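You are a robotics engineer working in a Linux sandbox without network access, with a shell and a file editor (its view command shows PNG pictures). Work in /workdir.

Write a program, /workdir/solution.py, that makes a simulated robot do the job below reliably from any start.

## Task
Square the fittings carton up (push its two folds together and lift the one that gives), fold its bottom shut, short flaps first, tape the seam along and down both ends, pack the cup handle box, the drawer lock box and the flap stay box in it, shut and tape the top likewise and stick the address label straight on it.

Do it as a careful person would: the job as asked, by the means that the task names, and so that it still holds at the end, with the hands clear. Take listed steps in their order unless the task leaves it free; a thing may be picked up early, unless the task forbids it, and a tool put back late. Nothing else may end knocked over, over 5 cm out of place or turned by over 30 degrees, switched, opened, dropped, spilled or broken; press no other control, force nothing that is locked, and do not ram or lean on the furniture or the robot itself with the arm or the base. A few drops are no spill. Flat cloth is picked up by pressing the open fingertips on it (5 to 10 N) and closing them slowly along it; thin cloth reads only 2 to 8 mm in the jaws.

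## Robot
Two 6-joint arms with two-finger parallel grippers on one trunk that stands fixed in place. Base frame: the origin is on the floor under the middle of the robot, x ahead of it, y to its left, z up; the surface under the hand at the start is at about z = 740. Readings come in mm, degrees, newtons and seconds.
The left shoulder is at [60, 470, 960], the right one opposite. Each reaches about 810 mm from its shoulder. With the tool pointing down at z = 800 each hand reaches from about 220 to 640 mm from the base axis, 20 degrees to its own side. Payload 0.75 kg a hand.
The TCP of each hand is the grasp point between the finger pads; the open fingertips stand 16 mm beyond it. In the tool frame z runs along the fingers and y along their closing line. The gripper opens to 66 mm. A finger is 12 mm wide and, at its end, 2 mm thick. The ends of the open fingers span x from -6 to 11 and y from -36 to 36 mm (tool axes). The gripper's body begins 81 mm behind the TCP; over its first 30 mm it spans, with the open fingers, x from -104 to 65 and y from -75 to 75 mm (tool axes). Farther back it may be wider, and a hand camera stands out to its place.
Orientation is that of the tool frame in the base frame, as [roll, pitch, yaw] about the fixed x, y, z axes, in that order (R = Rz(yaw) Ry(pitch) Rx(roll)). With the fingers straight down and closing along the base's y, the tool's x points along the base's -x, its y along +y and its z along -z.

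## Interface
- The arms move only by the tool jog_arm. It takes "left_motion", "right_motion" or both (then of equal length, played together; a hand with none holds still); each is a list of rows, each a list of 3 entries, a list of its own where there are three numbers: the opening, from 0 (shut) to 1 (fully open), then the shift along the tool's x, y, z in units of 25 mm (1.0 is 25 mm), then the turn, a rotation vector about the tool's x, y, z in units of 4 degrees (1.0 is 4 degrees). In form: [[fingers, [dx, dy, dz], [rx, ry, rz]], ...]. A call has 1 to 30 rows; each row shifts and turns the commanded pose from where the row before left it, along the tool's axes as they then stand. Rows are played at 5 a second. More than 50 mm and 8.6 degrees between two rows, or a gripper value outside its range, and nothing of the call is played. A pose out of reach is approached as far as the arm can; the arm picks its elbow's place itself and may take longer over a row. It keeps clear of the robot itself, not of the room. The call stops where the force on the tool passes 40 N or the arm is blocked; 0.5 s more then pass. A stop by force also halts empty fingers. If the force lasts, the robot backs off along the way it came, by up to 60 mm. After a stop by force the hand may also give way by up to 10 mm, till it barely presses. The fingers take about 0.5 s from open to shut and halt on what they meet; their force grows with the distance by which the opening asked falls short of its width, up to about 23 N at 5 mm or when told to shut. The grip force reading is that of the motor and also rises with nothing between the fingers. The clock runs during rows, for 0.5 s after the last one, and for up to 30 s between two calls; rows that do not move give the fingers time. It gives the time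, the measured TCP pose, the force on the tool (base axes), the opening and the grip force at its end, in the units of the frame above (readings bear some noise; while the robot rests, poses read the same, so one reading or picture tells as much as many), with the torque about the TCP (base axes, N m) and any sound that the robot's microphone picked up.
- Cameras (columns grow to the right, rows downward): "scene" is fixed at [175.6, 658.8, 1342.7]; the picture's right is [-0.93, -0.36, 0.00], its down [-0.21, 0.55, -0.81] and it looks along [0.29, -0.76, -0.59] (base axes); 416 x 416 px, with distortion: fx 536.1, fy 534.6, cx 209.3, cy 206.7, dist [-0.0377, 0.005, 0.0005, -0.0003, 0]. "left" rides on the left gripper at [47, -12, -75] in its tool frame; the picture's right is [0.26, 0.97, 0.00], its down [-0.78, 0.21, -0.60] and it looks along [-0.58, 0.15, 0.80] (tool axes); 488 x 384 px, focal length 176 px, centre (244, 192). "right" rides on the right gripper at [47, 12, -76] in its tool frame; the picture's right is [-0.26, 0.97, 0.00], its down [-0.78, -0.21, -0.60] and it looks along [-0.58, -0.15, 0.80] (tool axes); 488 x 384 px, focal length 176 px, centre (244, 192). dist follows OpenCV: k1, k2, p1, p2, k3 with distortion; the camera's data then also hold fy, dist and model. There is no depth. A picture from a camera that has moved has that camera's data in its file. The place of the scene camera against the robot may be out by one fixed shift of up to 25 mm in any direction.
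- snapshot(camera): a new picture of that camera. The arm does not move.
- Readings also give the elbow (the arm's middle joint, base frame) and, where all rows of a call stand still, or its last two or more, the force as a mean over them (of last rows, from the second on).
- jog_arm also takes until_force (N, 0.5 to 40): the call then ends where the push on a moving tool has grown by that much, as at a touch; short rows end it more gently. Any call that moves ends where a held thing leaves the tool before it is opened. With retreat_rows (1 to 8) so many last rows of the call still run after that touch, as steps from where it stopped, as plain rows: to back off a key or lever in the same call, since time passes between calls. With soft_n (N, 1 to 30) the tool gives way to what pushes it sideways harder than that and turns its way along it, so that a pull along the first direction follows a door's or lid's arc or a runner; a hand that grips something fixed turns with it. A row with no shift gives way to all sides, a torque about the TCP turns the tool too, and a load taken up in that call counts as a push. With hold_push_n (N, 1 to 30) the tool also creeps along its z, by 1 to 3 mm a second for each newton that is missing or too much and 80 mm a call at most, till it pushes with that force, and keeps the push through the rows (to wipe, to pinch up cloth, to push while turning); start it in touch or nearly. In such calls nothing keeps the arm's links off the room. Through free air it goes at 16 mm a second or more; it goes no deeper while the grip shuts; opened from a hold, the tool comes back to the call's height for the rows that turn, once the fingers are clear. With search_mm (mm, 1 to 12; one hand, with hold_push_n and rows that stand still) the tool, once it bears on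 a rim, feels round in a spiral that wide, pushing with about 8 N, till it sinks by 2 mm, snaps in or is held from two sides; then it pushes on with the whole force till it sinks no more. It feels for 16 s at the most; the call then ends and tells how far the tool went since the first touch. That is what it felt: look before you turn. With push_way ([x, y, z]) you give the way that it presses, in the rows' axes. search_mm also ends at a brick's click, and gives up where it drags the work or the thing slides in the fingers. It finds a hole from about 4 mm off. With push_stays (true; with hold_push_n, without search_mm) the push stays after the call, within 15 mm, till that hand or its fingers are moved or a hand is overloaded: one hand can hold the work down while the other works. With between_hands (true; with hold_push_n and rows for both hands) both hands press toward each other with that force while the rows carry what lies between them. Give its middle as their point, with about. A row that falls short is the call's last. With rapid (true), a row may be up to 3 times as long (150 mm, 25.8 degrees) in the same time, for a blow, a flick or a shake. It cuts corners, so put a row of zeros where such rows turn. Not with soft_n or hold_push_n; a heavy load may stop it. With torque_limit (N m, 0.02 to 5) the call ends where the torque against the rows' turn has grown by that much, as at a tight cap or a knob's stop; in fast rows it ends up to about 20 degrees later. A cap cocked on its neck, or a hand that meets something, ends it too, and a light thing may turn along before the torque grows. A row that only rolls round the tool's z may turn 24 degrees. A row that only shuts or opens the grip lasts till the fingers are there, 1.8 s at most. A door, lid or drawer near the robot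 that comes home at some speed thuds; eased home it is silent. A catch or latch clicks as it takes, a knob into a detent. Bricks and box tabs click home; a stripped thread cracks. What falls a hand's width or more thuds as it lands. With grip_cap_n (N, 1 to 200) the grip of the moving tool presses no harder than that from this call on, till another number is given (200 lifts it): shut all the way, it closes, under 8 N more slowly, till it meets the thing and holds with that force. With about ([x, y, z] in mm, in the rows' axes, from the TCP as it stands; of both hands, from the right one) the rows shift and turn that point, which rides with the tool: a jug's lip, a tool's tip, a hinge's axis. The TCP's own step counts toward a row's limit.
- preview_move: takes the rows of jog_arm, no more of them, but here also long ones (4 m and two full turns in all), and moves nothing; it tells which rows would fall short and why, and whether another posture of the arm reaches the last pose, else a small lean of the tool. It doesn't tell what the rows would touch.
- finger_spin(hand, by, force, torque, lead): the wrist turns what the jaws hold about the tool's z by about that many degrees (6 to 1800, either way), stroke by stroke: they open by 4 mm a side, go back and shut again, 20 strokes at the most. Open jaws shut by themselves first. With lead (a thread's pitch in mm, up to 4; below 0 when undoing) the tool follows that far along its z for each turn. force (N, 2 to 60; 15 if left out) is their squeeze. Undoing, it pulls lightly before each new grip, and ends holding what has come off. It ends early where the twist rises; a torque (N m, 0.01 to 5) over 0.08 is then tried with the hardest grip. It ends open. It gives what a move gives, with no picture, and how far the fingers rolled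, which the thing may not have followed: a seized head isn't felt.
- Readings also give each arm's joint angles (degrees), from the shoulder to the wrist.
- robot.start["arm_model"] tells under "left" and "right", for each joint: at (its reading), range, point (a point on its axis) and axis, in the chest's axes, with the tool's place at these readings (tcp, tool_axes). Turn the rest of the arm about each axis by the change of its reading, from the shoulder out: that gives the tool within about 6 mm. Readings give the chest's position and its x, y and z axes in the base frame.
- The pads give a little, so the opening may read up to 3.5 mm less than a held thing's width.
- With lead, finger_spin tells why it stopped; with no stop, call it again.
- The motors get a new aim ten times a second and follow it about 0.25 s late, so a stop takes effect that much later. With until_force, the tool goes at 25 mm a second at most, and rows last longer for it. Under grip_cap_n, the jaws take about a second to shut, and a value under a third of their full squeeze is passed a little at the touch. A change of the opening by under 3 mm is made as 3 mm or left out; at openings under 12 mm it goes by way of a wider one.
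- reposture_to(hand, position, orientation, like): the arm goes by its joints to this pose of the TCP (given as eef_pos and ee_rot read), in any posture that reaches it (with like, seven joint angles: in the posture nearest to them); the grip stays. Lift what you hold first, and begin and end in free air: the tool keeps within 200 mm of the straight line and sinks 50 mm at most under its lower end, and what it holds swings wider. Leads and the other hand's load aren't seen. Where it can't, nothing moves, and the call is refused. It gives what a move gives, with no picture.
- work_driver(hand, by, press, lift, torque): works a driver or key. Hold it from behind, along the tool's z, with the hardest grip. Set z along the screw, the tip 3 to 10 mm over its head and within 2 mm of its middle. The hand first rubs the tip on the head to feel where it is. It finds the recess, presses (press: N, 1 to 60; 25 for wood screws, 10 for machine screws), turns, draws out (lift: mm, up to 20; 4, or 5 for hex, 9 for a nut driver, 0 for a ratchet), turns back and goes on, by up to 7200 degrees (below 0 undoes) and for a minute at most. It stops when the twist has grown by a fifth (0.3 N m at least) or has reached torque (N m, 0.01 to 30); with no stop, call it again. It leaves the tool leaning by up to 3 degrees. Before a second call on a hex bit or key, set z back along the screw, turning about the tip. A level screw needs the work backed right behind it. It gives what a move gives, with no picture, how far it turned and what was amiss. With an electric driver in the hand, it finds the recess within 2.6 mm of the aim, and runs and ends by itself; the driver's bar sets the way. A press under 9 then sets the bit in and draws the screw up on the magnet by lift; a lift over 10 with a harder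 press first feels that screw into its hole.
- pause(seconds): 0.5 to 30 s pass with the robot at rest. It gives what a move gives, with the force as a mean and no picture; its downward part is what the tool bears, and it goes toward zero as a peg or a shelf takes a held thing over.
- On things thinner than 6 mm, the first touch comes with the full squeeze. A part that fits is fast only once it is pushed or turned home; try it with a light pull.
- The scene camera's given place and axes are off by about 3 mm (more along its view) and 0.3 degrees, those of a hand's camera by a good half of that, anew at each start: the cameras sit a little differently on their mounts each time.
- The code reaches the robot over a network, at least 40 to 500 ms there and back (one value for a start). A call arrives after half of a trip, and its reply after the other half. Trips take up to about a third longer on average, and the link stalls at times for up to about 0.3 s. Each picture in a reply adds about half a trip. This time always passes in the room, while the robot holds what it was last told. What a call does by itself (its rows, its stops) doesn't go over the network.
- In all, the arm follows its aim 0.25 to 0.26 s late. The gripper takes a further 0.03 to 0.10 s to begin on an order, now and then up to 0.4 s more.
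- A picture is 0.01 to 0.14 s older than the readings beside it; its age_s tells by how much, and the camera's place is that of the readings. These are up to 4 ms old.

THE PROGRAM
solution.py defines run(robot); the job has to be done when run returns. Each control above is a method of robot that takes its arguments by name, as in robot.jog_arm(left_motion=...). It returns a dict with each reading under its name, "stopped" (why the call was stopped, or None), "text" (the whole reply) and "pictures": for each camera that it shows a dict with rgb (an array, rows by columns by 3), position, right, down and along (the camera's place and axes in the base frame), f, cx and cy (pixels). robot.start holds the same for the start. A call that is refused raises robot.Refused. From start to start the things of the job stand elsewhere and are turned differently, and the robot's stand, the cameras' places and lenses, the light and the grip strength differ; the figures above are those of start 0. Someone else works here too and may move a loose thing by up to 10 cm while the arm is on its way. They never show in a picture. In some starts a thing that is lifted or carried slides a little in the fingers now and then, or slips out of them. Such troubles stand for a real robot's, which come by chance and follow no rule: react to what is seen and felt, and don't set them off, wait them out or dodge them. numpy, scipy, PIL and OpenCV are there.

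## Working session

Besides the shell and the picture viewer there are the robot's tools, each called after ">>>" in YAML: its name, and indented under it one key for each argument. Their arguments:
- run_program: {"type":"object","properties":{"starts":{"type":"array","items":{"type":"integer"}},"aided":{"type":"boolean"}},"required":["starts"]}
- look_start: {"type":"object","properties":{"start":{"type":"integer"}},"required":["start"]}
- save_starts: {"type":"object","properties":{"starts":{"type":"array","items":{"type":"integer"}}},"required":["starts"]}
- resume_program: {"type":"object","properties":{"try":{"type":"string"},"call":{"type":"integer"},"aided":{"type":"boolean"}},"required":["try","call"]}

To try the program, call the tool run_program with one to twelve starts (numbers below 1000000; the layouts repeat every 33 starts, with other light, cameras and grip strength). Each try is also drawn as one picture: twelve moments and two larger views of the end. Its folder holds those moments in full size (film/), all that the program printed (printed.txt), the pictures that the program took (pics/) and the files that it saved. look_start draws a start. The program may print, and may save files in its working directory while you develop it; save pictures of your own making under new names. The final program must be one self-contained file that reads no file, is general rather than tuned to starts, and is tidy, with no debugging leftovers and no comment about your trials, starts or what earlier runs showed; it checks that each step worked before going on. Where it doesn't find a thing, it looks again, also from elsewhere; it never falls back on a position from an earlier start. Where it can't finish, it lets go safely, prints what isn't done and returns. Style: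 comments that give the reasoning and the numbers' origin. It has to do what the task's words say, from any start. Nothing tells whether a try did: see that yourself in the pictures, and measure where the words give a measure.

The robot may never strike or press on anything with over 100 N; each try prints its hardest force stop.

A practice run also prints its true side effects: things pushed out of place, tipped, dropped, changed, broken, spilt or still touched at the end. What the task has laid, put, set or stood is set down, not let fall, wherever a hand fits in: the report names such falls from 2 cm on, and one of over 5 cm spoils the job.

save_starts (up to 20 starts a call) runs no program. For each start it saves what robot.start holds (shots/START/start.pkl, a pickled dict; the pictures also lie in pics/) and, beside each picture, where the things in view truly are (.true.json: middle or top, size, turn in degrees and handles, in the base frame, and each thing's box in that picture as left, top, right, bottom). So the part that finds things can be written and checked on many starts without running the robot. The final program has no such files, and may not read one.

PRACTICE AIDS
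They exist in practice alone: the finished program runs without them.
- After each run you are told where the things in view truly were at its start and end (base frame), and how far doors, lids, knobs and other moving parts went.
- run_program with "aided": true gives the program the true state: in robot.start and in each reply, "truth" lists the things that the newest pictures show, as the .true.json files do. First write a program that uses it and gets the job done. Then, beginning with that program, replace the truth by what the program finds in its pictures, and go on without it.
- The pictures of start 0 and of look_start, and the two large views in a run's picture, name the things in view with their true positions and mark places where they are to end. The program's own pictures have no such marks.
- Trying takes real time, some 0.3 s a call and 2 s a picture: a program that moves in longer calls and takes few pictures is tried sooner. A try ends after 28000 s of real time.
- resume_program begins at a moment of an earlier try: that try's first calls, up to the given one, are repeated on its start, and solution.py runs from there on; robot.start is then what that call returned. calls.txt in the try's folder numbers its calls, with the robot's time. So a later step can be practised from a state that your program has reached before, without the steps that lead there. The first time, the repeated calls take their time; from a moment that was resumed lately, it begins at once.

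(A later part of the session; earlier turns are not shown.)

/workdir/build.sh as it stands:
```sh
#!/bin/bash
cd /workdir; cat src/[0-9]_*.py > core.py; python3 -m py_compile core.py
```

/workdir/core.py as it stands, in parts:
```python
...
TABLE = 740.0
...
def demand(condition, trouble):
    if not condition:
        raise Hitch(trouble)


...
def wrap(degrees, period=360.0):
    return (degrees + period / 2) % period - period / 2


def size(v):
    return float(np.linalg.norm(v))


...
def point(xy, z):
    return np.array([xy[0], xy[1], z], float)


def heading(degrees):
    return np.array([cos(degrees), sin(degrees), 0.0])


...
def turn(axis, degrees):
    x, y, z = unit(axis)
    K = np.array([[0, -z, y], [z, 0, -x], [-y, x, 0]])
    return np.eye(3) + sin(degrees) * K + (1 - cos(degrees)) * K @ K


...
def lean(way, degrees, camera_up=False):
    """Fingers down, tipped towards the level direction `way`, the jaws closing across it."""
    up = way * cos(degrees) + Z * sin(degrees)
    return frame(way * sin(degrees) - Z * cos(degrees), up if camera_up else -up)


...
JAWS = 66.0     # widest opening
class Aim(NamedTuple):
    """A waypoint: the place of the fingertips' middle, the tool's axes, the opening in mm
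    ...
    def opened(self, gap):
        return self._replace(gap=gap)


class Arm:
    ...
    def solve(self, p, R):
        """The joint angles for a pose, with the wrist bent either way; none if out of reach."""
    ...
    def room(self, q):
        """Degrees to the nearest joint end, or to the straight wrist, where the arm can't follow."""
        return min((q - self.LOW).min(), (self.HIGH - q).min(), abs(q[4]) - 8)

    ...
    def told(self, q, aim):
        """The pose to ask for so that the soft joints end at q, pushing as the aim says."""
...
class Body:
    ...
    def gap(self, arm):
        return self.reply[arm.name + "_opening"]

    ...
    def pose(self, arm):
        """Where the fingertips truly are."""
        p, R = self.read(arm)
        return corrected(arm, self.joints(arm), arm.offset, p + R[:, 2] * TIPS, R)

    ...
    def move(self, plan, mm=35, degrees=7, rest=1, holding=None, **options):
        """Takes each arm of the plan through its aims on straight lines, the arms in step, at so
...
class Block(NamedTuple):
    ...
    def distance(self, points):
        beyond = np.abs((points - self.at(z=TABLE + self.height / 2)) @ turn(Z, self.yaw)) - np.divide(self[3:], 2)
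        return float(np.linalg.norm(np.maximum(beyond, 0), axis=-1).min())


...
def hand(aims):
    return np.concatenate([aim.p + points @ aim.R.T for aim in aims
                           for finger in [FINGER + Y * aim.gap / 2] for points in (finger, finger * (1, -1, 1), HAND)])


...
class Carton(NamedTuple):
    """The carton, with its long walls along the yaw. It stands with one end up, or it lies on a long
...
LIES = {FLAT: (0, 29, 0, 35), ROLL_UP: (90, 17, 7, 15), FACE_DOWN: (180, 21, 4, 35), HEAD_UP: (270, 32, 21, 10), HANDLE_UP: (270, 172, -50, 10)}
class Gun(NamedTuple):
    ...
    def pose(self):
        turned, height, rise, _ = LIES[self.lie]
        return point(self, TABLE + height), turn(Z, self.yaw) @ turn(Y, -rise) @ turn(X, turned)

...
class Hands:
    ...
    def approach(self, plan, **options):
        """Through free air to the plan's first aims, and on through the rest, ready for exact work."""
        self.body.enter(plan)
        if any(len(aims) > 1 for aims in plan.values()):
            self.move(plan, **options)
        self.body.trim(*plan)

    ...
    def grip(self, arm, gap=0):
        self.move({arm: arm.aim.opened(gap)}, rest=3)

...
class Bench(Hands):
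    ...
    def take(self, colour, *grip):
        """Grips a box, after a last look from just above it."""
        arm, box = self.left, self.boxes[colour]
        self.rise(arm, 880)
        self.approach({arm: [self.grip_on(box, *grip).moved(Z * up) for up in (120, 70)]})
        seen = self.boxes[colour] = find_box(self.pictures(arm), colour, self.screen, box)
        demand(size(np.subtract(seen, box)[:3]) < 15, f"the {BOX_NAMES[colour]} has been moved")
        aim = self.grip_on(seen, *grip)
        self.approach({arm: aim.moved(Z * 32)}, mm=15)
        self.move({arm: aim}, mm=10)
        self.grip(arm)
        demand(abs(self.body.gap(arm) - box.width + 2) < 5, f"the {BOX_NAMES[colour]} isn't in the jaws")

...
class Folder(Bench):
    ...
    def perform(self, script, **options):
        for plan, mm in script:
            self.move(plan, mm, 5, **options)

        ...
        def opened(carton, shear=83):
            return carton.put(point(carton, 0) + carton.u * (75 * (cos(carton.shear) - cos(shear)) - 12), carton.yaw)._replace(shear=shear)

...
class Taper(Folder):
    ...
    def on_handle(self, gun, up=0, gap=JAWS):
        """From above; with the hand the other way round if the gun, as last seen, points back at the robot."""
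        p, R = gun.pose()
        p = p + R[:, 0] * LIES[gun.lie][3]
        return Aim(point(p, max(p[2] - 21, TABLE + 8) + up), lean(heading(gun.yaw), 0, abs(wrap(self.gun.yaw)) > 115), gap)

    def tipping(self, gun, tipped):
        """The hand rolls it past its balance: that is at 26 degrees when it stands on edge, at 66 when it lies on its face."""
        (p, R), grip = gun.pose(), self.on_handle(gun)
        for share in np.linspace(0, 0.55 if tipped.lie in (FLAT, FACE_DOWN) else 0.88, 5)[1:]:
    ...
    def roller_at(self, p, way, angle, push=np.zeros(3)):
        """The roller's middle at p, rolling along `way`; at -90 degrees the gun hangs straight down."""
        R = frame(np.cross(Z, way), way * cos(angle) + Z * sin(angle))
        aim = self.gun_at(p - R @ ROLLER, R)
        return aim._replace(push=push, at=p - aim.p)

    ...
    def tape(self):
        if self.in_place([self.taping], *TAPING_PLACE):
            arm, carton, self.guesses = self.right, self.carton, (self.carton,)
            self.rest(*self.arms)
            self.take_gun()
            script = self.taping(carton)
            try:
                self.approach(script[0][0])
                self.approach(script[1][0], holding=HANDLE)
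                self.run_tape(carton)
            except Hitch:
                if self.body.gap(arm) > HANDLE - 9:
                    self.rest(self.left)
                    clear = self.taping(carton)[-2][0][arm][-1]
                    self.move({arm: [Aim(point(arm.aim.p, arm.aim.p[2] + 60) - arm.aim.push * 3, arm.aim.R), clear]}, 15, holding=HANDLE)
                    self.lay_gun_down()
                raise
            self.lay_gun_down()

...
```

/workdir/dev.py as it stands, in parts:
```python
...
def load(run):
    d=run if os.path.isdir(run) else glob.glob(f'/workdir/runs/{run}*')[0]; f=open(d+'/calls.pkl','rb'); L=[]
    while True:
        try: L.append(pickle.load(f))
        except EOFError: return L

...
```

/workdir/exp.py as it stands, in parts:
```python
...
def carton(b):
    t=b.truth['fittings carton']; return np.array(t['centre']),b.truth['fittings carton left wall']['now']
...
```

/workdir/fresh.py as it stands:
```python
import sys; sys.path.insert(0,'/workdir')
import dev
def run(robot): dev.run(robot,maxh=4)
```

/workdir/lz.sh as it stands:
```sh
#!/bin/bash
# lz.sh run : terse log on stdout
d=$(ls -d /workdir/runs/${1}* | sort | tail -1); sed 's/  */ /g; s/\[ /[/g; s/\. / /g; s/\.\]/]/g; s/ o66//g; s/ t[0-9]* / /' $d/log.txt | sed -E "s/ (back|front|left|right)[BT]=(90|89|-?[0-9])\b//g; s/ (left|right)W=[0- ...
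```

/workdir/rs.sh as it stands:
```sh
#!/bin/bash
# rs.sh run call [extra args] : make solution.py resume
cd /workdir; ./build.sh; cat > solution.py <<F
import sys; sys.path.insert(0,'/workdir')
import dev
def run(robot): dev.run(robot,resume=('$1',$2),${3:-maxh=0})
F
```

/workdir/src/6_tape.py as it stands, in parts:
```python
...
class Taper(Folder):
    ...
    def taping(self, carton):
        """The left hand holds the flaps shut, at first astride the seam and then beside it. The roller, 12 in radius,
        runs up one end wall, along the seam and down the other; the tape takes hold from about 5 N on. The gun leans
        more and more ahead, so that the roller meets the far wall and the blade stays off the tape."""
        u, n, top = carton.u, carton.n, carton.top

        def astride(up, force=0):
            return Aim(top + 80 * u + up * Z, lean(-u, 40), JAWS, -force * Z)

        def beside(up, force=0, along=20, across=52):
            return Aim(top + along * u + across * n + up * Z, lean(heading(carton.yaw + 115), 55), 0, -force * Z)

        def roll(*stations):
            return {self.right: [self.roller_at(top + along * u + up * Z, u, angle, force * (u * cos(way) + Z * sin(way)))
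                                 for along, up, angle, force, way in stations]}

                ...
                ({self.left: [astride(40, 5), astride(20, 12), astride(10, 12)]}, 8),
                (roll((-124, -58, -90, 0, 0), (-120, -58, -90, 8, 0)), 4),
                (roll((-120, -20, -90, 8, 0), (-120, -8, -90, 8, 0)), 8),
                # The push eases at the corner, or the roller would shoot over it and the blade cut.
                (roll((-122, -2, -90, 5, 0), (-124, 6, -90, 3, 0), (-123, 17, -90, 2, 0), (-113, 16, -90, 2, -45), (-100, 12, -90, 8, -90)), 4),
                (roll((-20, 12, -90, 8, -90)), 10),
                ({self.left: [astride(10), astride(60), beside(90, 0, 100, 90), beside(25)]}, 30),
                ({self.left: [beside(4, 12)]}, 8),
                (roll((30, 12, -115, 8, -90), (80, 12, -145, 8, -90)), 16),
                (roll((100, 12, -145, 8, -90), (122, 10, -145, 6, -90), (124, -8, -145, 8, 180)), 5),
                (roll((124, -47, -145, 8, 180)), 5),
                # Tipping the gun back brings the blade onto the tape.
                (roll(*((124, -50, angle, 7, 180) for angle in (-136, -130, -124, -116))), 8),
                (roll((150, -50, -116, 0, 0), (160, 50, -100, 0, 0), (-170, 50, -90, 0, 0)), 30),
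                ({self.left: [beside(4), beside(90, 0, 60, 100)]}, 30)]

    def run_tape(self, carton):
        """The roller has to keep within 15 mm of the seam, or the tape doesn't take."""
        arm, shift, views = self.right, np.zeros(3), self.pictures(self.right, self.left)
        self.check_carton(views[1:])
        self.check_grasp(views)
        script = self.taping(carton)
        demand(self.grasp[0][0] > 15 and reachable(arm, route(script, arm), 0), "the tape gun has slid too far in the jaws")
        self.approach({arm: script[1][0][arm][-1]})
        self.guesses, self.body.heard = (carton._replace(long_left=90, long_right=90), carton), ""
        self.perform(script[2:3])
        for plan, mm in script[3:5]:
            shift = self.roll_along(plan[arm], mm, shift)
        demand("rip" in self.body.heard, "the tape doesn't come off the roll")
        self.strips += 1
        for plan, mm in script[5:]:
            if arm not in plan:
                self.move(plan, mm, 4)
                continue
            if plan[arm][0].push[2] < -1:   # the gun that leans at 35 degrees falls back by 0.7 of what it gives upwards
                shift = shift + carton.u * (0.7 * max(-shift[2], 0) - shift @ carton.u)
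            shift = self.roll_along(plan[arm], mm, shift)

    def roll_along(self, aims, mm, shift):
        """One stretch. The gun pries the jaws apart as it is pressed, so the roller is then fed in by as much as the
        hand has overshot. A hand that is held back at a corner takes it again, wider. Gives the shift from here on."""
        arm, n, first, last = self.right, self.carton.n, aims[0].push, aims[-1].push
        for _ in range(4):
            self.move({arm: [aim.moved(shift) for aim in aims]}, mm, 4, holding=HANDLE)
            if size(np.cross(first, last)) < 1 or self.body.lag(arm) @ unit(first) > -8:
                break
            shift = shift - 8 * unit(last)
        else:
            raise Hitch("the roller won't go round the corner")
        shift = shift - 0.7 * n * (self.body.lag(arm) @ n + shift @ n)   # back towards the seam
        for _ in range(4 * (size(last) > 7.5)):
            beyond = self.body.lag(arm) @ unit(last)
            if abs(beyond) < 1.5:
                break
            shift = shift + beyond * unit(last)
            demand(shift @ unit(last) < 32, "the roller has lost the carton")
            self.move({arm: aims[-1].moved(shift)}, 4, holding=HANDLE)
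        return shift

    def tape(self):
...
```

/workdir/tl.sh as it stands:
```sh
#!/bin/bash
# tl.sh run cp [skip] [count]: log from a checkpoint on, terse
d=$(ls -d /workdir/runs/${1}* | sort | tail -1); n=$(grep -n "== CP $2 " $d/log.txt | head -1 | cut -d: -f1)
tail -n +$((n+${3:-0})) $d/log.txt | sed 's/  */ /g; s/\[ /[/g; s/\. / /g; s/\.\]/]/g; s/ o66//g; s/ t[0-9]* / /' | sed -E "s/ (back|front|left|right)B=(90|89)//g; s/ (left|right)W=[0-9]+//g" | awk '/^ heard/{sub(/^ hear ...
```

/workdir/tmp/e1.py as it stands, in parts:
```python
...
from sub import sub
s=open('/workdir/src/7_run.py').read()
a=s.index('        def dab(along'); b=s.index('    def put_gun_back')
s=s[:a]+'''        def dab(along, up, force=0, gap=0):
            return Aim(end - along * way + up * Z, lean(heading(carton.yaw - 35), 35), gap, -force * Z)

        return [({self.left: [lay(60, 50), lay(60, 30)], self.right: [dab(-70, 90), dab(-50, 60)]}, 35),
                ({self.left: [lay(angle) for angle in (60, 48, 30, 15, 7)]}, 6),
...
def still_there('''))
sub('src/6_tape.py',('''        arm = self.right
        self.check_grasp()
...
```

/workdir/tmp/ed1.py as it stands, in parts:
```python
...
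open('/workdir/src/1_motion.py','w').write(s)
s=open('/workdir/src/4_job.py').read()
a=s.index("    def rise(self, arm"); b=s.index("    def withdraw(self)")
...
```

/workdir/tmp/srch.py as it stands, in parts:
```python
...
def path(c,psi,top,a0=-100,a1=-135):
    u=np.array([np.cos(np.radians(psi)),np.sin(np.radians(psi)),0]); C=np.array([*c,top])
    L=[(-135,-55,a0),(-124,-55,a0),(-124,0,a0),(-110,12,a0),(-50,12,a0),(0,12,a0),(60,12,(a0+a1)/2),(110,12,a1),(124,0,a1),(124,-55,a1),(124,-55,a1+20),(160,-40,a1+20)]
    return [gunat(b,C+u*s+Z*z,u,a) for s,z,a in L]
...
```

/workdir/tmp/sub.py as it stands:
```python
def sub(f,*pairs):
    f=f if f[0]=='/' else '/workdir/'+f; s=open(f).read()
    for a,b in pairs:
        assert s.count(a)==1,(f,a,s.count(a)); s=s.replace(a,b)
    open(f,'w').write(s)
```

View /workdir/tmp/a.png

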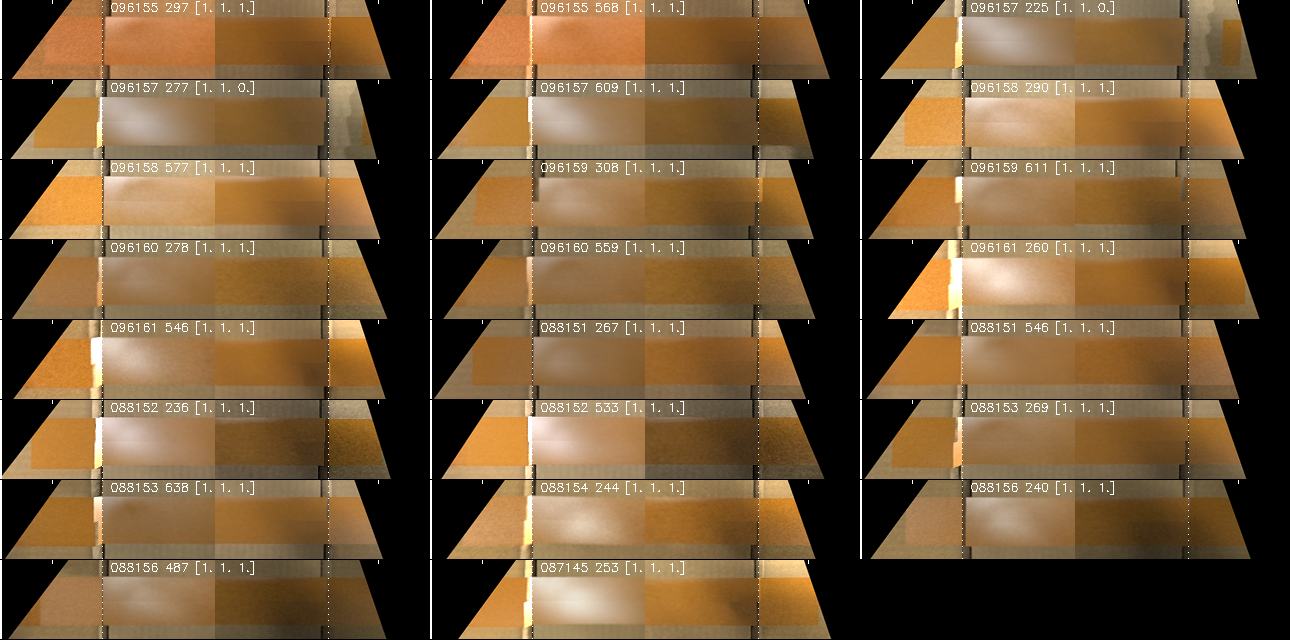

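```bash
cd /workdir && cat > tmp/tr.py <<'EOF'
import sys; sys.path.insert(0,'/workdir/tmp')
from off import *
job=pickle.load(open(glob.glob('/workdir/runs/096_start157/cp/173.pkl')[0],'rb')); arm=job.right
for low in (0,1):
  for ang in (-145,-152,-158):
    print('lower_shut',low,'angle',ang)
    for x in (325,355,385):
        o=[]
        for y in (-172,-132,-92):
            c=Carton(x,y,140,90,88,90,90,0,low); aims=[job.roller_at(c.top+124*c.u+up*Z,c.u,ang) for up in (10,-55)]
            qs=[max(arm.solve(*a[:2]),key=arm.room) for a in aims]
            o.append(f"{min(map(arm.room,qs)):4.0f} pl{job.plate.distance(hand([a.opened(24) for a in aims])):3.0f} q5={qs[0][4]:.0f},{qs[1][4]:.0f} q3={qs[0][2]:.0f}")
        print('  ',x,' | '.join(o))
EOF
python3 tmp/tr.py
```

```text
lower_shut 0 angle -145
   325   37 pl 74 q5=89,85 q3=80 |   36 pl 74 q5=90,86 q3=66 |   23 pl 74 q5=92,88 q3=49
   355   40 pl 74 q5=86,82 q3=82 |   38 pl 74 q5=87,83 q3=69 |   26 pl 74 q5=89,85 q3=52
   385   44 pl 74 q5=82,78 q3=83 |   39 pl 74 q5=83,79 q3=70 |   28 pl 74 q5=86,81 q3=54
lower_shut 0 angle -152
   325   33 pl 47 q5=93,89 q3=77 |   30 pl 47 q5=94,90 q3=63 |   17 pl 47 q5=96,92 q3=43
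   355   37 pl 47 q5=89,86 q3=80 |   32 pl 47 q5=90,87 q3=66 |   21 pl 47 q5=92,89 q3=47
   385   40 pl 47 q5=86,83 q3=81 |   33 pl 47 q5=87,84 q3=68 |   24 pl 47 q5=89,85 q3=50
lower_shut 0 angle -158
   325   31 pl 23 q5=95,92 q3=75 |   25 pl 23 q5=96,93 q3=60 |   12 pl 23 q5=98,95 q3=38
   355   34 pl 23 q5=92,89 q3=78 |   27 pl 23 q5=93,90 q3=63 |   17 pl 23 q5=94,92 q3=43
   385   35 pl 23 q5=89,86 q3=80 |   28 pl 23 q5=89,87 q3=66 |   19 pl 23 q5=91,88 q3=47
lower_shut 1 angle -145
   325   38 pl  0 q5=84,81 q3=87 |   31 pl  0 q5=85,82 q3=75 |   24 pl  0 q5=87,84 q3=60
   355   39 pl  0 q5=81,77 q3=89 |   32 pl  0 q5=82,79 q3=77 |   25 pl  0 q5=84,81 q3=62
   385   40 pl  0 q5=78,74 q3=91 |   33 pl  0 q5=79,76 q3=79 |   26 pl  0 q5=81,77 q3=64
lower_shut 1 angle -152
   325   31 pl  0 q5=89,86 q3=83 |   24 pl  0 q5=90,87 q3=70 |   16 pl  0 q5=91,89 q3=53
   355   32 pl  0 q5=85,82 q3=86 |   25 pl  0 q5=86,84 q3=73 |   17 pl  0 q5=88,85 q3=56
   385   33 pl  0 q5=82,79 q3=87 |   26 pl  0 q5=83,81 q3=75 |   19 pl  0 q5=85,82 q3=59
lower_shut 1 angle -158
   325   25 pl  0 q5=92,89 q3=80 |   18 pl  0 q5=93,91 q3=65 |    9 pl  0 q5=95,93 q3=46
   355   26 pl  0 q5=89,87 q3=82 |   19 pl  0 q5=90,88 q3=69 |   11 pl  0 q5=91,89 q3=51
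   385   27 pl  0 q5=86,84 q3=85 |   21 pl  0 q5=87,85 q3=71 |   12 pl  0 q5=88,86 q3=54
```

```bash
cd /workdir && python3 tmp/rl.py -200 096_start157 096_start155 096_start161 096_start159| cut -c1-330 | sed -E 's/ (1[0-9][0-9]|[6-9][0-9]),.*//'
```

```text
096157 173 g21 -165,-59,90 -127,-61,88 -133,-53,89 -133,-53,89 -127,-69,94 -124,-69,95 -125,-69,95 -125,-21,95r -125,-19,96 -118,5,96rr -80,10,89r -77,11,89 -16,11,89rr
096157 225 g22 -184,-120,82 -197,-122,86 -161,-61,89 -127,-63,88 -135,-55,89 -135,-55,89 -124,-70,94 -125,-70,96 -124,-19,96r -124,-17,96 -84,9,90 -11,10,88rr
096157 277 g22 -187,-119,82 -202,-120,87 -163,-60,89 -128,-61,89 -136,-55,90 -136,-55,90 -124,-70,94 -123,-69,95 -126,-18,96r -126,-18,96 -83,9,89 -15,10,89rr
096157 556 g22 -169,-59,90 -132,-60,89 -134,-52,89 -136,-53,89 -127,-69,94 -127,-69,96r -125,-69,96 -127,-18,96rrS -87,10,89r -21,9,89r
096155 246 g30 -200,-116,82 -211,-120,86 -155,-61,88 -126,-64,88 -132,-61,89 -133,-61,89 -124,-57,92 -124,-58,93 -123,-59,93 -125,-59,94 -124,-11,95r -125,-11,95 -89,10,90r -21,10,90r
096155 517 g29 -158,-61,89 -128,-67,89 -130,-52,89 -129,-52,89 -125,-63,94r -123,-63,95 -125,-63,96 -125,-15,96rS -91,10,91r -18,10,90r
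096161 208 g33 -161,-55,90 -129,-59,90 -134,-48,90 -133,-47,90 -125,-59,92 -124,-60,93 -125,-60,93 -126,-15,94r -127,-12,95 -93,11,90r -92,11,90 -20,11,90rr
096161 496 g33 -198,-45,82 -209,-47,86 -165,-60,90 -129,-62,89 -133,-54,90 -133,-54,90 -125,-59,93r -126,-11,94rS -125,-8,94 -99,9,91r -99,9,91 -21,10,91rr
096159 242 g34 -172,-62,89 -136,-65,88 -143,-56,89 -143,-56,89 -129,-64,91 -128,-66,91 -129,-66,92 -129,-66,93 -131,-67,94 -129,-17,94r -131,-17,95 -95,9,89r -30,9,90rr
096159 559 g34 -165,-60,89 -131,-63,89 -138,-55,89 -136,-54,89 -128,-64,92r -128,-16,92rS -128,-14,93 -127,-13,93 -98,9,89r -25,9,89rr -23,10,89
```

```bash
cd /workdir && cat > tmp/tr.py <<'EOF'
import sys; sys.path.insert(0,'/workdir/tmp')
from off import *
job=pickle.load(open(glob.glob('/workdir/runs/096_start157/cp/173.pkl')[0],'rb')); arm=job.right
for low in (0,1):
  for st in ((-137,-58,-90),(-20,12,-90),(106,12,-100),(106,12,-110),(106,12,-120),(124,-4,-150),(124,-40,-150),(124,-47,-145)):
    o=[]
    for x,y in ((325,-132),(355,-172),(355,-132),(355,-92),(385,-132)):
        c=Carton(x,y,140,90,88,90,90,0,low); a=job.roller_at(c.top+st[0]*c.u+st[1]*Z,c.u,st[2])
        qs=arm.solve(*a[:2])
        o.append(f"{arm.room(qs[0]):3.0f} pl{job.plate.distance(hand([a])):3.0f}" if qs else ' none    ')
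    print(low,st,' | '.join(o))
EOF
python3 tmp/tr.py
```

```text
0 (-137, -58, -90)  34 pl264 |  39 pl283 |  36 pl283 |  34 pl283 |  38 pl305
0 (-20, 12, -90)  40 pl280 |  42 pl292 |  41 pl292 |  41 pl292 |  42 pl307
0 (106, 12, -100)  49 pl244 |  46 pl254 |  47 pl254 |  49 pl254 |  45 pl260
0 (106, 12, -110)  57 pl234 |  53 pl241 |  55 pl241 |  51 pl241 |  52 pl247
0 (106, 12, -120)  53 pl222 |  58 pl223 |  56 pl223 |  46 pl223 |  56 pl223
0 (124, -4, -150)  34 pl106 |  39 pl106 |  37 pl106 |  25 pl106 |  38 pl106
0 (124, -40, -150)  33 pl 70 |  41 pl 70 |  35 pl 70 |  26 pl 70 |  36 pl 70
0 (124, -47, -145)  38 pl 82 |  44 pl 82 |  39 pl 82 |  30 pl 82 |  40 pl 82
1 (-137, -58, -90)  22 pl211 |  28 pl236 |  25 pl236 |  22 pl236 |  27 pl261
1 (-20, 12, -90)  26 pl213 |  29 pl228 |  27 pl228 |  27 pl228 |  28 pl243
1 (106, 12, -100)  38 pl174 |  33 pl184 |  35 pl184 |  37 pl184 |  33 pl188
1 (106, 12, -110)  48 pl162 |  43 pl171 |  44 pl171 |  47 pl171 |  41 pl173
1 (106, 12, -120)  57 pl148 |  52 pl149 |  53 pl149 |  54 pl149 |  50 pl149
1 (124, -4, -150)  31 pl 32 |  39 pl 32 |  32 pl 32 |  24 pl 32 |  33 pl 32
1 (124, -40, -150)  28 pl  0 |  36 pl  0 |  29 pl  0 |  21 pl  0 |  30 pl  0
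1 (124, -47, -145)  32 pl  8 |  40 pl  8 |  33 pl  8 |  26 pl  8 |  34 pl  8
```

```bash
cd /workdir && python3 - <<'EOF'
import sys; sys.path.insert(0,'tmp')
from sub import sub
sub('src/6_tape.py',
("""                (roll((30, 12, -115, 8, -90), (80, 12, -145, 8, -90)), 16),
                (roll((100, 12, -145, 8, -90), (122, 10, -145, 6, -90), (124, -8, -145, 8, 180)), 5),
                (roll((124, -47, -145, 8, 180)), 5),
                # Tipping the gun back brings the blade onto the tape.
                (roll(*((124, -50, angle, 7, 180) for angle in (-136, -130, -124, -116))), 8),
                (roll((150, -50, -116, 0, 0), (160, 50, -100, 0, 0), (-170, 50, -90, 0, 0)), 30),
""","""                (roll((50, 12, -100, 8, -90)), 14),
                (roll((107, 12, -100, 8, -90)), 10),
                # Loaded, it would spring far down the wall from this corner: so it goes round in the air, leaning on.
                (roll((108, 18, -100, 0, 0), (128, 20, -135, 0, 0), (131, 14, -149, 0, 0), (130, 0, -149, 0, 0)), 8),
                (roll((124, 0, -149, 8, 180)), 4),
                (roll((124, -15, -149, 8, 180)), 5),
                (roll((124, -32, -149, 8, 180)), 5),
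                # Tipping the gun back brings the blade onto the tape.
                (roll(*((124, -38, angle, 7, 180) for angle in (-136, -130, -124, -116))), 8),
                (roll((150, -38, -116, 0, 0), (160, 50, -100, 0, 0), (-170, 50, -90, 0, 0)), 30),
"""),
("""            if plan[arm][0].push[2] < -1:   # the gun that leans at 35 degrees falls back by 0.7 of what it gives upwards
                shift = shift + carton.u * (0.7 * max(-shift[2], 0) - shift @ carton.u)
""","""            if plan[arm][0].push @ carton.u > -1:   # what was fed in for one face doesn't hold for the next
                shift = shift - carton.u * (shift @ carton.u) - Z * shift[2] * (plan[arm][0].push[2] > -1)
"""))
EOF
./rs.sh 096_start157 173 "maxh=0,stop=('tape','roll'),limit=200"; sed -i "s/stop=('tape','roll'),limit=200/limit=200/" solution.py; cat solution.py
```

```text
import sys; sys.path.insert(0,'/workdir')
import dev
def run(robot): dev.run(robot,resume=('096_start157',173),maxh=0,limit=200)
```

>>> resume_program:
  try: "096_start157"
  call: 173
  aided: true

```text
start 157: the program ran to its end; ended at 462 s after 60 calls; force stops 0; side effects: none; picture: runs/098_start157/film.png
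truly, at the start (base frame, mm): cup handle box middle [355.0, 371.0, 761.0], turned 85.0 degrees; fittings carton inside top [443.0, -96.0, 818.0], turned -98.0 degrees; drawer lock box middle [350.0, 166.0, 760.0], turned 48.0 degrees; flap stay box middle [506.0, 83.0, 757.0], turned -3.0 degrees; address label middle [698.0, 192.0, 815.0], turned -90.0 degrees; fittings carton left bottom flap middle [407.0, -56.0, 748.0], turned to 0.0 degrees (shut 90.0, open 0.0); fittings carton front bottom flap middle [399.0, -91.0, 742.0], turned to 0.0 degrees (shut 90.0, open 0.0); fittings carton back bottom flap middle [379.0, -239.0, 751.0], turned to 0.0 degrees (shut 90.0, open 0.0); fittings carton left wall middle [492.0, -68.0, 748.0], turned to 2.0 degrees (shut 90.0, open 0.0); fittings carton right bottom flap middle [378.0, -274.0, 744.0], turned to -0.0 degrees (shut 90.0, open 0.0); fittings carton back wall middle [467.0, -251.0, 751.0], turned to 178.0 degrees (shut 90.0, open 0.0); fittings carton right wall middle [462.0, -286.0, 744.0], turned to 2.0 degrees (shut 90.0, open 0.0); fittings carton left top flap middle [576.0, -79.0, 748.0], turned to 0.0 degrees (shut 90.0, open 0.0); fittings carton front top flap middle [575.0, -114.0, 742.0], turned to 0.0 degrees (shut 90.0, open 0.0)
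truly, at the end (base frame, mm): fittings carton middle [304.0, -187.0, 866.0], turned -38.0 degrees; cup handle box middle [355.0, 371.0, 761.0], turned 85.0 degrees; fittings carton inside top [351.0, -126.0, 911.0], turned -38.0 degrees; drawer lock box middle [301.0, 218.0, 760.0], turned 91.0 degrees; flap stay box middle [391.0, 235.0, 757.0], turned 91.0 degrees; address label middle [698.0, 192.0, 815.0], turned -90.0 degrees; fittings carton right bottom flap middle [410.0, -172.0, 912.0], turned to 92.1 degrees (shut 90.0, open 0.0); fittings carton left bottom flap middle [293.0, -82.0, 911.0], turned to 92.6 degrees (shut 90.0, open 0.0); fittings carton right wall middle [440.0, -195.0, 866.0], turned to 89.2 degrees (shut 90.0, open 0.0); fittings carton front bottom flap middle [327.0, -157.0, 917.0], turned to 90.4 degrees (shut 90.0, open 0.0); fittings carton back bottom flap middle [376.0, -97.0, 917.0], turned to 90.4 degrees (shut 90.0, open 0.0); fittings carton left wall middle [263.0, -58.0, 866.0], turned to 89.2 degrees (shut 90.0, open 0.0); fittings carton back wall middle [399.0, -67.0, 866.0], turned to 90.8 degrees (shut 90.0, open 0.0); fittings carton right top flap middle [440.0, -196.0, 782.0], turned to 0.0 degrees (shut 90.0, open 0.0); fittings carton front top flap middle [304.0, -187.0, 778.0], turned to 1.1 degrees (shut 90.0, open 0.0); leaflet middle [782.0, -174.0, 873.0], turned -92.0 degrees
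truly, parts that move: fittings carton left bottom flap turns from 90 (shut) to 0 (open) degrees: 0 at the start, 0 to 160.6 on the way, 92.6 at the end; fittings carton front bottom flap turns from 90 (shut) to 0 (open) degrees: 0 at the start, -0.7 to 90.5 on the way, 90.4 at the end; fittings carton back bottom flap turns from 90 (shut) to 0 (open) degrees: 0 at the start, 0 to 90.4 on the way, 90.4 at the end; fittings carton left wall turns from 90 (shut) to 0 (open) degrees: 2 at the start, 2 to 135 on the way, 89.2 at the end; fittings carton right bottom flap turns from 90 (shut) to 0 (open) degrees: -0 at the start, -0 to 161.1 on the way, 92.1 at the end; fittings carton back wall turns from 90 (shut) to 0 (open) degrees: 178 at the start, 45 to 178 on the way, 90.8 at the end; fittings carton right wall turns from 90 (shut) to 0 (open) degrees: 2 at the start, 2 to 135 on the way, 89.2 at the end; fittings carton left top flap turns from 90 (shut) to 0 (open) degrees: 0 at the start, 0 to 0 on the way, 0 at the end
```

```bash
cd /workdir && python3 tmp/rl.py -200 098 | cut -c1-500; python3 tmp/tp3.py 098; ./lz.sh 098 | grep -n "tape_seen\|HITCH\|STEP"
```

```text
098157 173 g22 -162,-58,89 -126,-62,89 -133,-52,89 -133,-52,89 -126,-68,94 -126,-69,96 -125,-68,96 -126,-19,96r -126,-17,97r -124,-5,94r -97,11,89 -99,10,90 -17,10,89rr 50,10,100r 105,10,100r 105,10,100 138,-11,147 136,-11,147 125,-19,145 125,-26,142 125,-28,141r 125,-39,141 126,-40,140 125,-59,141r 141,-48,107S -156,45,86
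4:== STEP tape
67: tape_seen [1 1 1] agree 0.97 true [418.0, -637.0, 769.0] 18.0 0
68:== STEP roll
```

View /workdir/tmp/a.png

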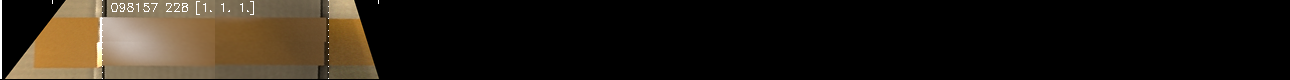

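```bash
cd /workdir && python3 - <<'EOF'
import sys; sys.path.insert(0,'tmp')
from sub import sub
sub('src/6_tape.py',
("""            if arm not in plan:
                self.move(plan, mm, 4)
                continue
            if plan[arm][0].push @ carton.u > -1:   # what was fed in for one face doesn't hold for the next
                shift = shift - carton.u * (shift @ carton.u) - Z * shift[2] * (plan[arm][0].push[2] > -1)
            shift = self.roll_along(plan[arm], mm, shift)
""","""            if arm in plan:
                shift = self.roll_along(plan[arm], mm, shift)
            else:
                self.move(plan, mm, 4)
"""),
("""aims[0].push, aims[-1].push
        for _ in range(4):
""","""aims[0].push, aims[-1].push
        shift = n * (shift @ n) + first * (shift @ first) / max(first @ first, 1)   # a feed holds for one face only
        for _ in range(4):
"""),
("""The gun leans
        more and more ahead, so that the roller meets the far wall and the blade stays off the tape.""",
"""At the far
        wall the gun leans well ahead, so that the roller meets it and the blade stays off the tape."""),
("""so it goes round in the air, leaning on.""","""so it goes round in the air.
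                # Its weight and the wall's push turn it by 8 degrees in the jaws: the roller is 25 lower than told."""))
EOF
W=130 ./tl.sh 096_start159 189 22 50 | grep -v "^#[0-9]* l " | cut -c1-130 | tail -32;  W=130 ./tl.sh 096_start159 215 0 32
```

```text
#223 r [488 -626 1010] e[2 1 5] F[-3 0 -2]
#225 r [300 -300 1040] e[1 0 5] F[-2 -1 -2]
#227 r [420 -470 1030] e[0 0 5] F[-3 1 -2]
#229 r [470 -300 1010] e[1 0 8] F[-4 -1 -1]
#231 r [340 -240 1010] e[1 -1 6] F[2 2 0]
#233 r [300 -400 1060] e[-1 1 4] F[0 1 -2]
#235 r [430 -480 1070] e[-1 -2 5] F[-3 0 -1]
 find_gun [657.3 -447.7 103.9 0 ] agree 0.92 true [653.0, -448.0, 769.0] 104.0 0
== HITCH Hitch("the right hand can't work at [649 -414 878]")
#240 r [429 -482 1075] e[1 0 4] F[-1 0 -1]
#241 r [432 -480 1140] e[1 -1 6] F[-5 -1 -3]
#242 r [310 -450 1000] e[2 -2 6] F[4 1 1]
== CP 242 t403
 find_carton [331.3 -123.5 141.1 90.3 88 45.9 44.9 0 0 ] agree 0.98 in[330 -120 911] -39 backB=47 backT=1 backW=93 frontB=47 leftB
== STEP tape
#247 r [596 -333 993] e[3 0 8] F[-7 -2 -2]
 find_gun [652.8 -449.9 104 0 ] agree 0.90 true [653.0, -448.0, 769.0] 104.0 0
#249 r [596 -333 1010] e[3 0 8] F[-7 -2 -3]
#252 r [644 -416 803] e[-8 -2 -22] F[5 1 0]
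 find_gun [649.8 -431.8 103.3 0 ] agree 0.96 true [653.0, -448.0, 769.0] 104.0 0
#254 r [642 -398 748] e[7 -5 18] F[0 -2 6]
#255 r [642 -398 748] e[3 -1 10] F[-5 -1 3] o22
#256 r [444 -641 749] e[5 0 8] F[5 -1 -3] o22
#257 r [444 -641 749] e[4 -1 9] F[2 -1 -2]
#258 r [444 -641 878] e[2 0 11] F[0 0 -3]
#259 r [444 -641 1000] e[-1 1 10] F[0 0 -2]
#260 r [497 -627 1000] e[-1 2 12] F[-4 1 -2]
 find_gun [402.7 -654 15.9 0 ] agree 0.93 true [405.0, -655.0, 769.0] 16.0 0
#262 r [497 -627 1040] e[-2 2 12] F[-4 1 -3]
#264 r [476 -633 861] e[-4 3 -6] F[0 0 1]
#265 r [442 -643 786] e[-3 2 -5] F[0 -2 2]
#266 r [442 -643 786] e[-3 2 -5] F[1 0 1]
== CP 215 t358
#216 l [259 -50 1073] e[2 -1 2] F[-1 4 -1] | r [428 -219 1073] e[1 -1 6] F[-5 -1 -1]
 find_carton [331.8 -123.6 141 88.8 88 44.5 44.9 0 0 ] agree 0.98 in[330 -120 911] -39 backB=47 backT=1 backW=93 frontB=47 leftB=9
== STEP tape
#219 l [310 330 1000] e[4 -1 1] F[2 -2 1] | r [310 -450 1000] e[2 2 4] F[3 0 2]
#220 r [488 -626 1000] e[2 2 6] F[-4 2 -2]
 find_gun FAILED the tape gun isn't to be seen [np.float64(0.6041131105398457)]
#222 l [310 330 1010] e[4 -1 -1] F[-1 0 -2]
#223 r [488 -626 1010] e[2 1 5] F[-3 0 -2]
#224 l [310 330 1000] e[4 -1 2] F[1 0 2] | r [310 -450 1000] e[3 0 3] F[2 0 1]
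#225 r [300 -300 1040] e[1 0 5] F[-2 -1 -2]
#227 r [420 -470 1030] e[0 0 5] F[-3 1 -2]
#229 r [470 -300 1010] e[1 0 8] F[-4 -1 -1]
#231 r [340 -240 1010] e[1 -1 6] F[2 2 0]
#233 r [300 -400 1060] e[-1 1 4] F[0 1 -2]
#235 r [430 -480 1070] e[-1 -2 5] F[-3 0 -1]
 find_gun [657.3 -447.7 103.9 0 ] agree 0.92 true [653.0, -448.0, 769.0] 104.0 0
== HITCH Hitch("the right hand can't work at [649 -414 878]")
#237 l [313 330 1000] e[1 0 0] F[-1 0 0]
#238 l [313 331 1065] e[3 -1 -2] F[0 0 -1]
#239 l [310 330 1000] e[4 0 0] F[0 -1 1]
#240 r [429 -482 1075] e[1 0 4] F[-1 0 -1]
#241 r [432 -480 1140] e[1 -1 6] F[-5 -1 -3]
#242 r [310 -450 1000] e[2 -2 6] F[4 1 1]
== CP 242 t403
#243 l [247 -39 1075] e[3 -2 -5] F[0 3 0] | r [416 -208 1075] e[2 -1 4] F[-4 -2 -2]
 find_carton [331.3 -123.5 141.1 90.3 88 45.9 44.9 0 0 ] agree 0.98 in[330 -120 911] -39 backB=47 backT=1 backW=93 frontB=47 leftB
== STEP tape
#246 l [310 330 1000] e[3 1 0] F[1 -1 1] | r [310 -450 1000] e[2 0 5] F[2 0 0]
#247 r [596 -333 993] e[3 0 8] F[-7 -2 -2]
 find_gun [652.8 -449.9 104 0 ] agree 0.90 true [653.0, -448.0, 769.0] 104.0 0
#249 r [596 -333 1010] e[3 0 8] F[-7 -2 -3]
```

```bash
cd /workdir && python3 - <<'EOF'
import sys; sys.path.insert(0,'tmp')
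from sub import sub
sub('src/6_tape.py',
('''        """From above; with the hand the other way round if the gun, as last seen, points back at the robot."""
        p, R = gun.pose()
        p = p + R[:, 0] * LIES[gun.lie][3]
        return Aim(point(p, max(p[2] - 21, TABLE + 8) + up), lean(heading(gun.yaw), 0, abs(wrap(self.gun.yaw)) > 115), gap)
''','''        """From above; with the hand the other way round if the gun, as last seen, points back at the robot.
        An upright hand reaches 555 from its shoulder: beyond that it leans out."""
        p, R = gun.pose()
        p = p + R[:, 0] * LIES[gun.lie][3]
        out = point(p - self.right.shoulder, 0)
        R = turn(np.cross(out, Z), np.clip((size(out) - 555) / 3.5, 0, 40)) @ lean(heading(gun.yaw), 0, abs(wrap(self.gun.yaw)) > 115)
        return Aim(point(p, max(p[2] - 21, TABLE + 8 + abs(R[2, 1]) * JAWS / 2) + up), R, gap)
'''))
sub('src/4_job.py',("""        self.move({arm: aim}, mm=10)
        self.grip(arm)
        demand(abs(self.body.gap(arm) - box.width""","""        self.move({arm: aim}, mm=8, until_force=20)
        self.grip(arm)
        demand(abs(self.body.gap(arm) - box.width"""))
sub('src/7_run.py',("        self.approach(script[0][0])\n        self.perform(script[1:])\n\n    def stick","        self.approach(script[0][0], mm=20)\n        self.perform(script[1:])\n\n    def stick"))
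EOF
./build.sh; python3 -c "
from core import *
print(turn(np.cross(X,Z),20)@-Z)"; cp fresh.py solution.py
```

```text
[ 0.34202014  0.         -0.93969262]
```

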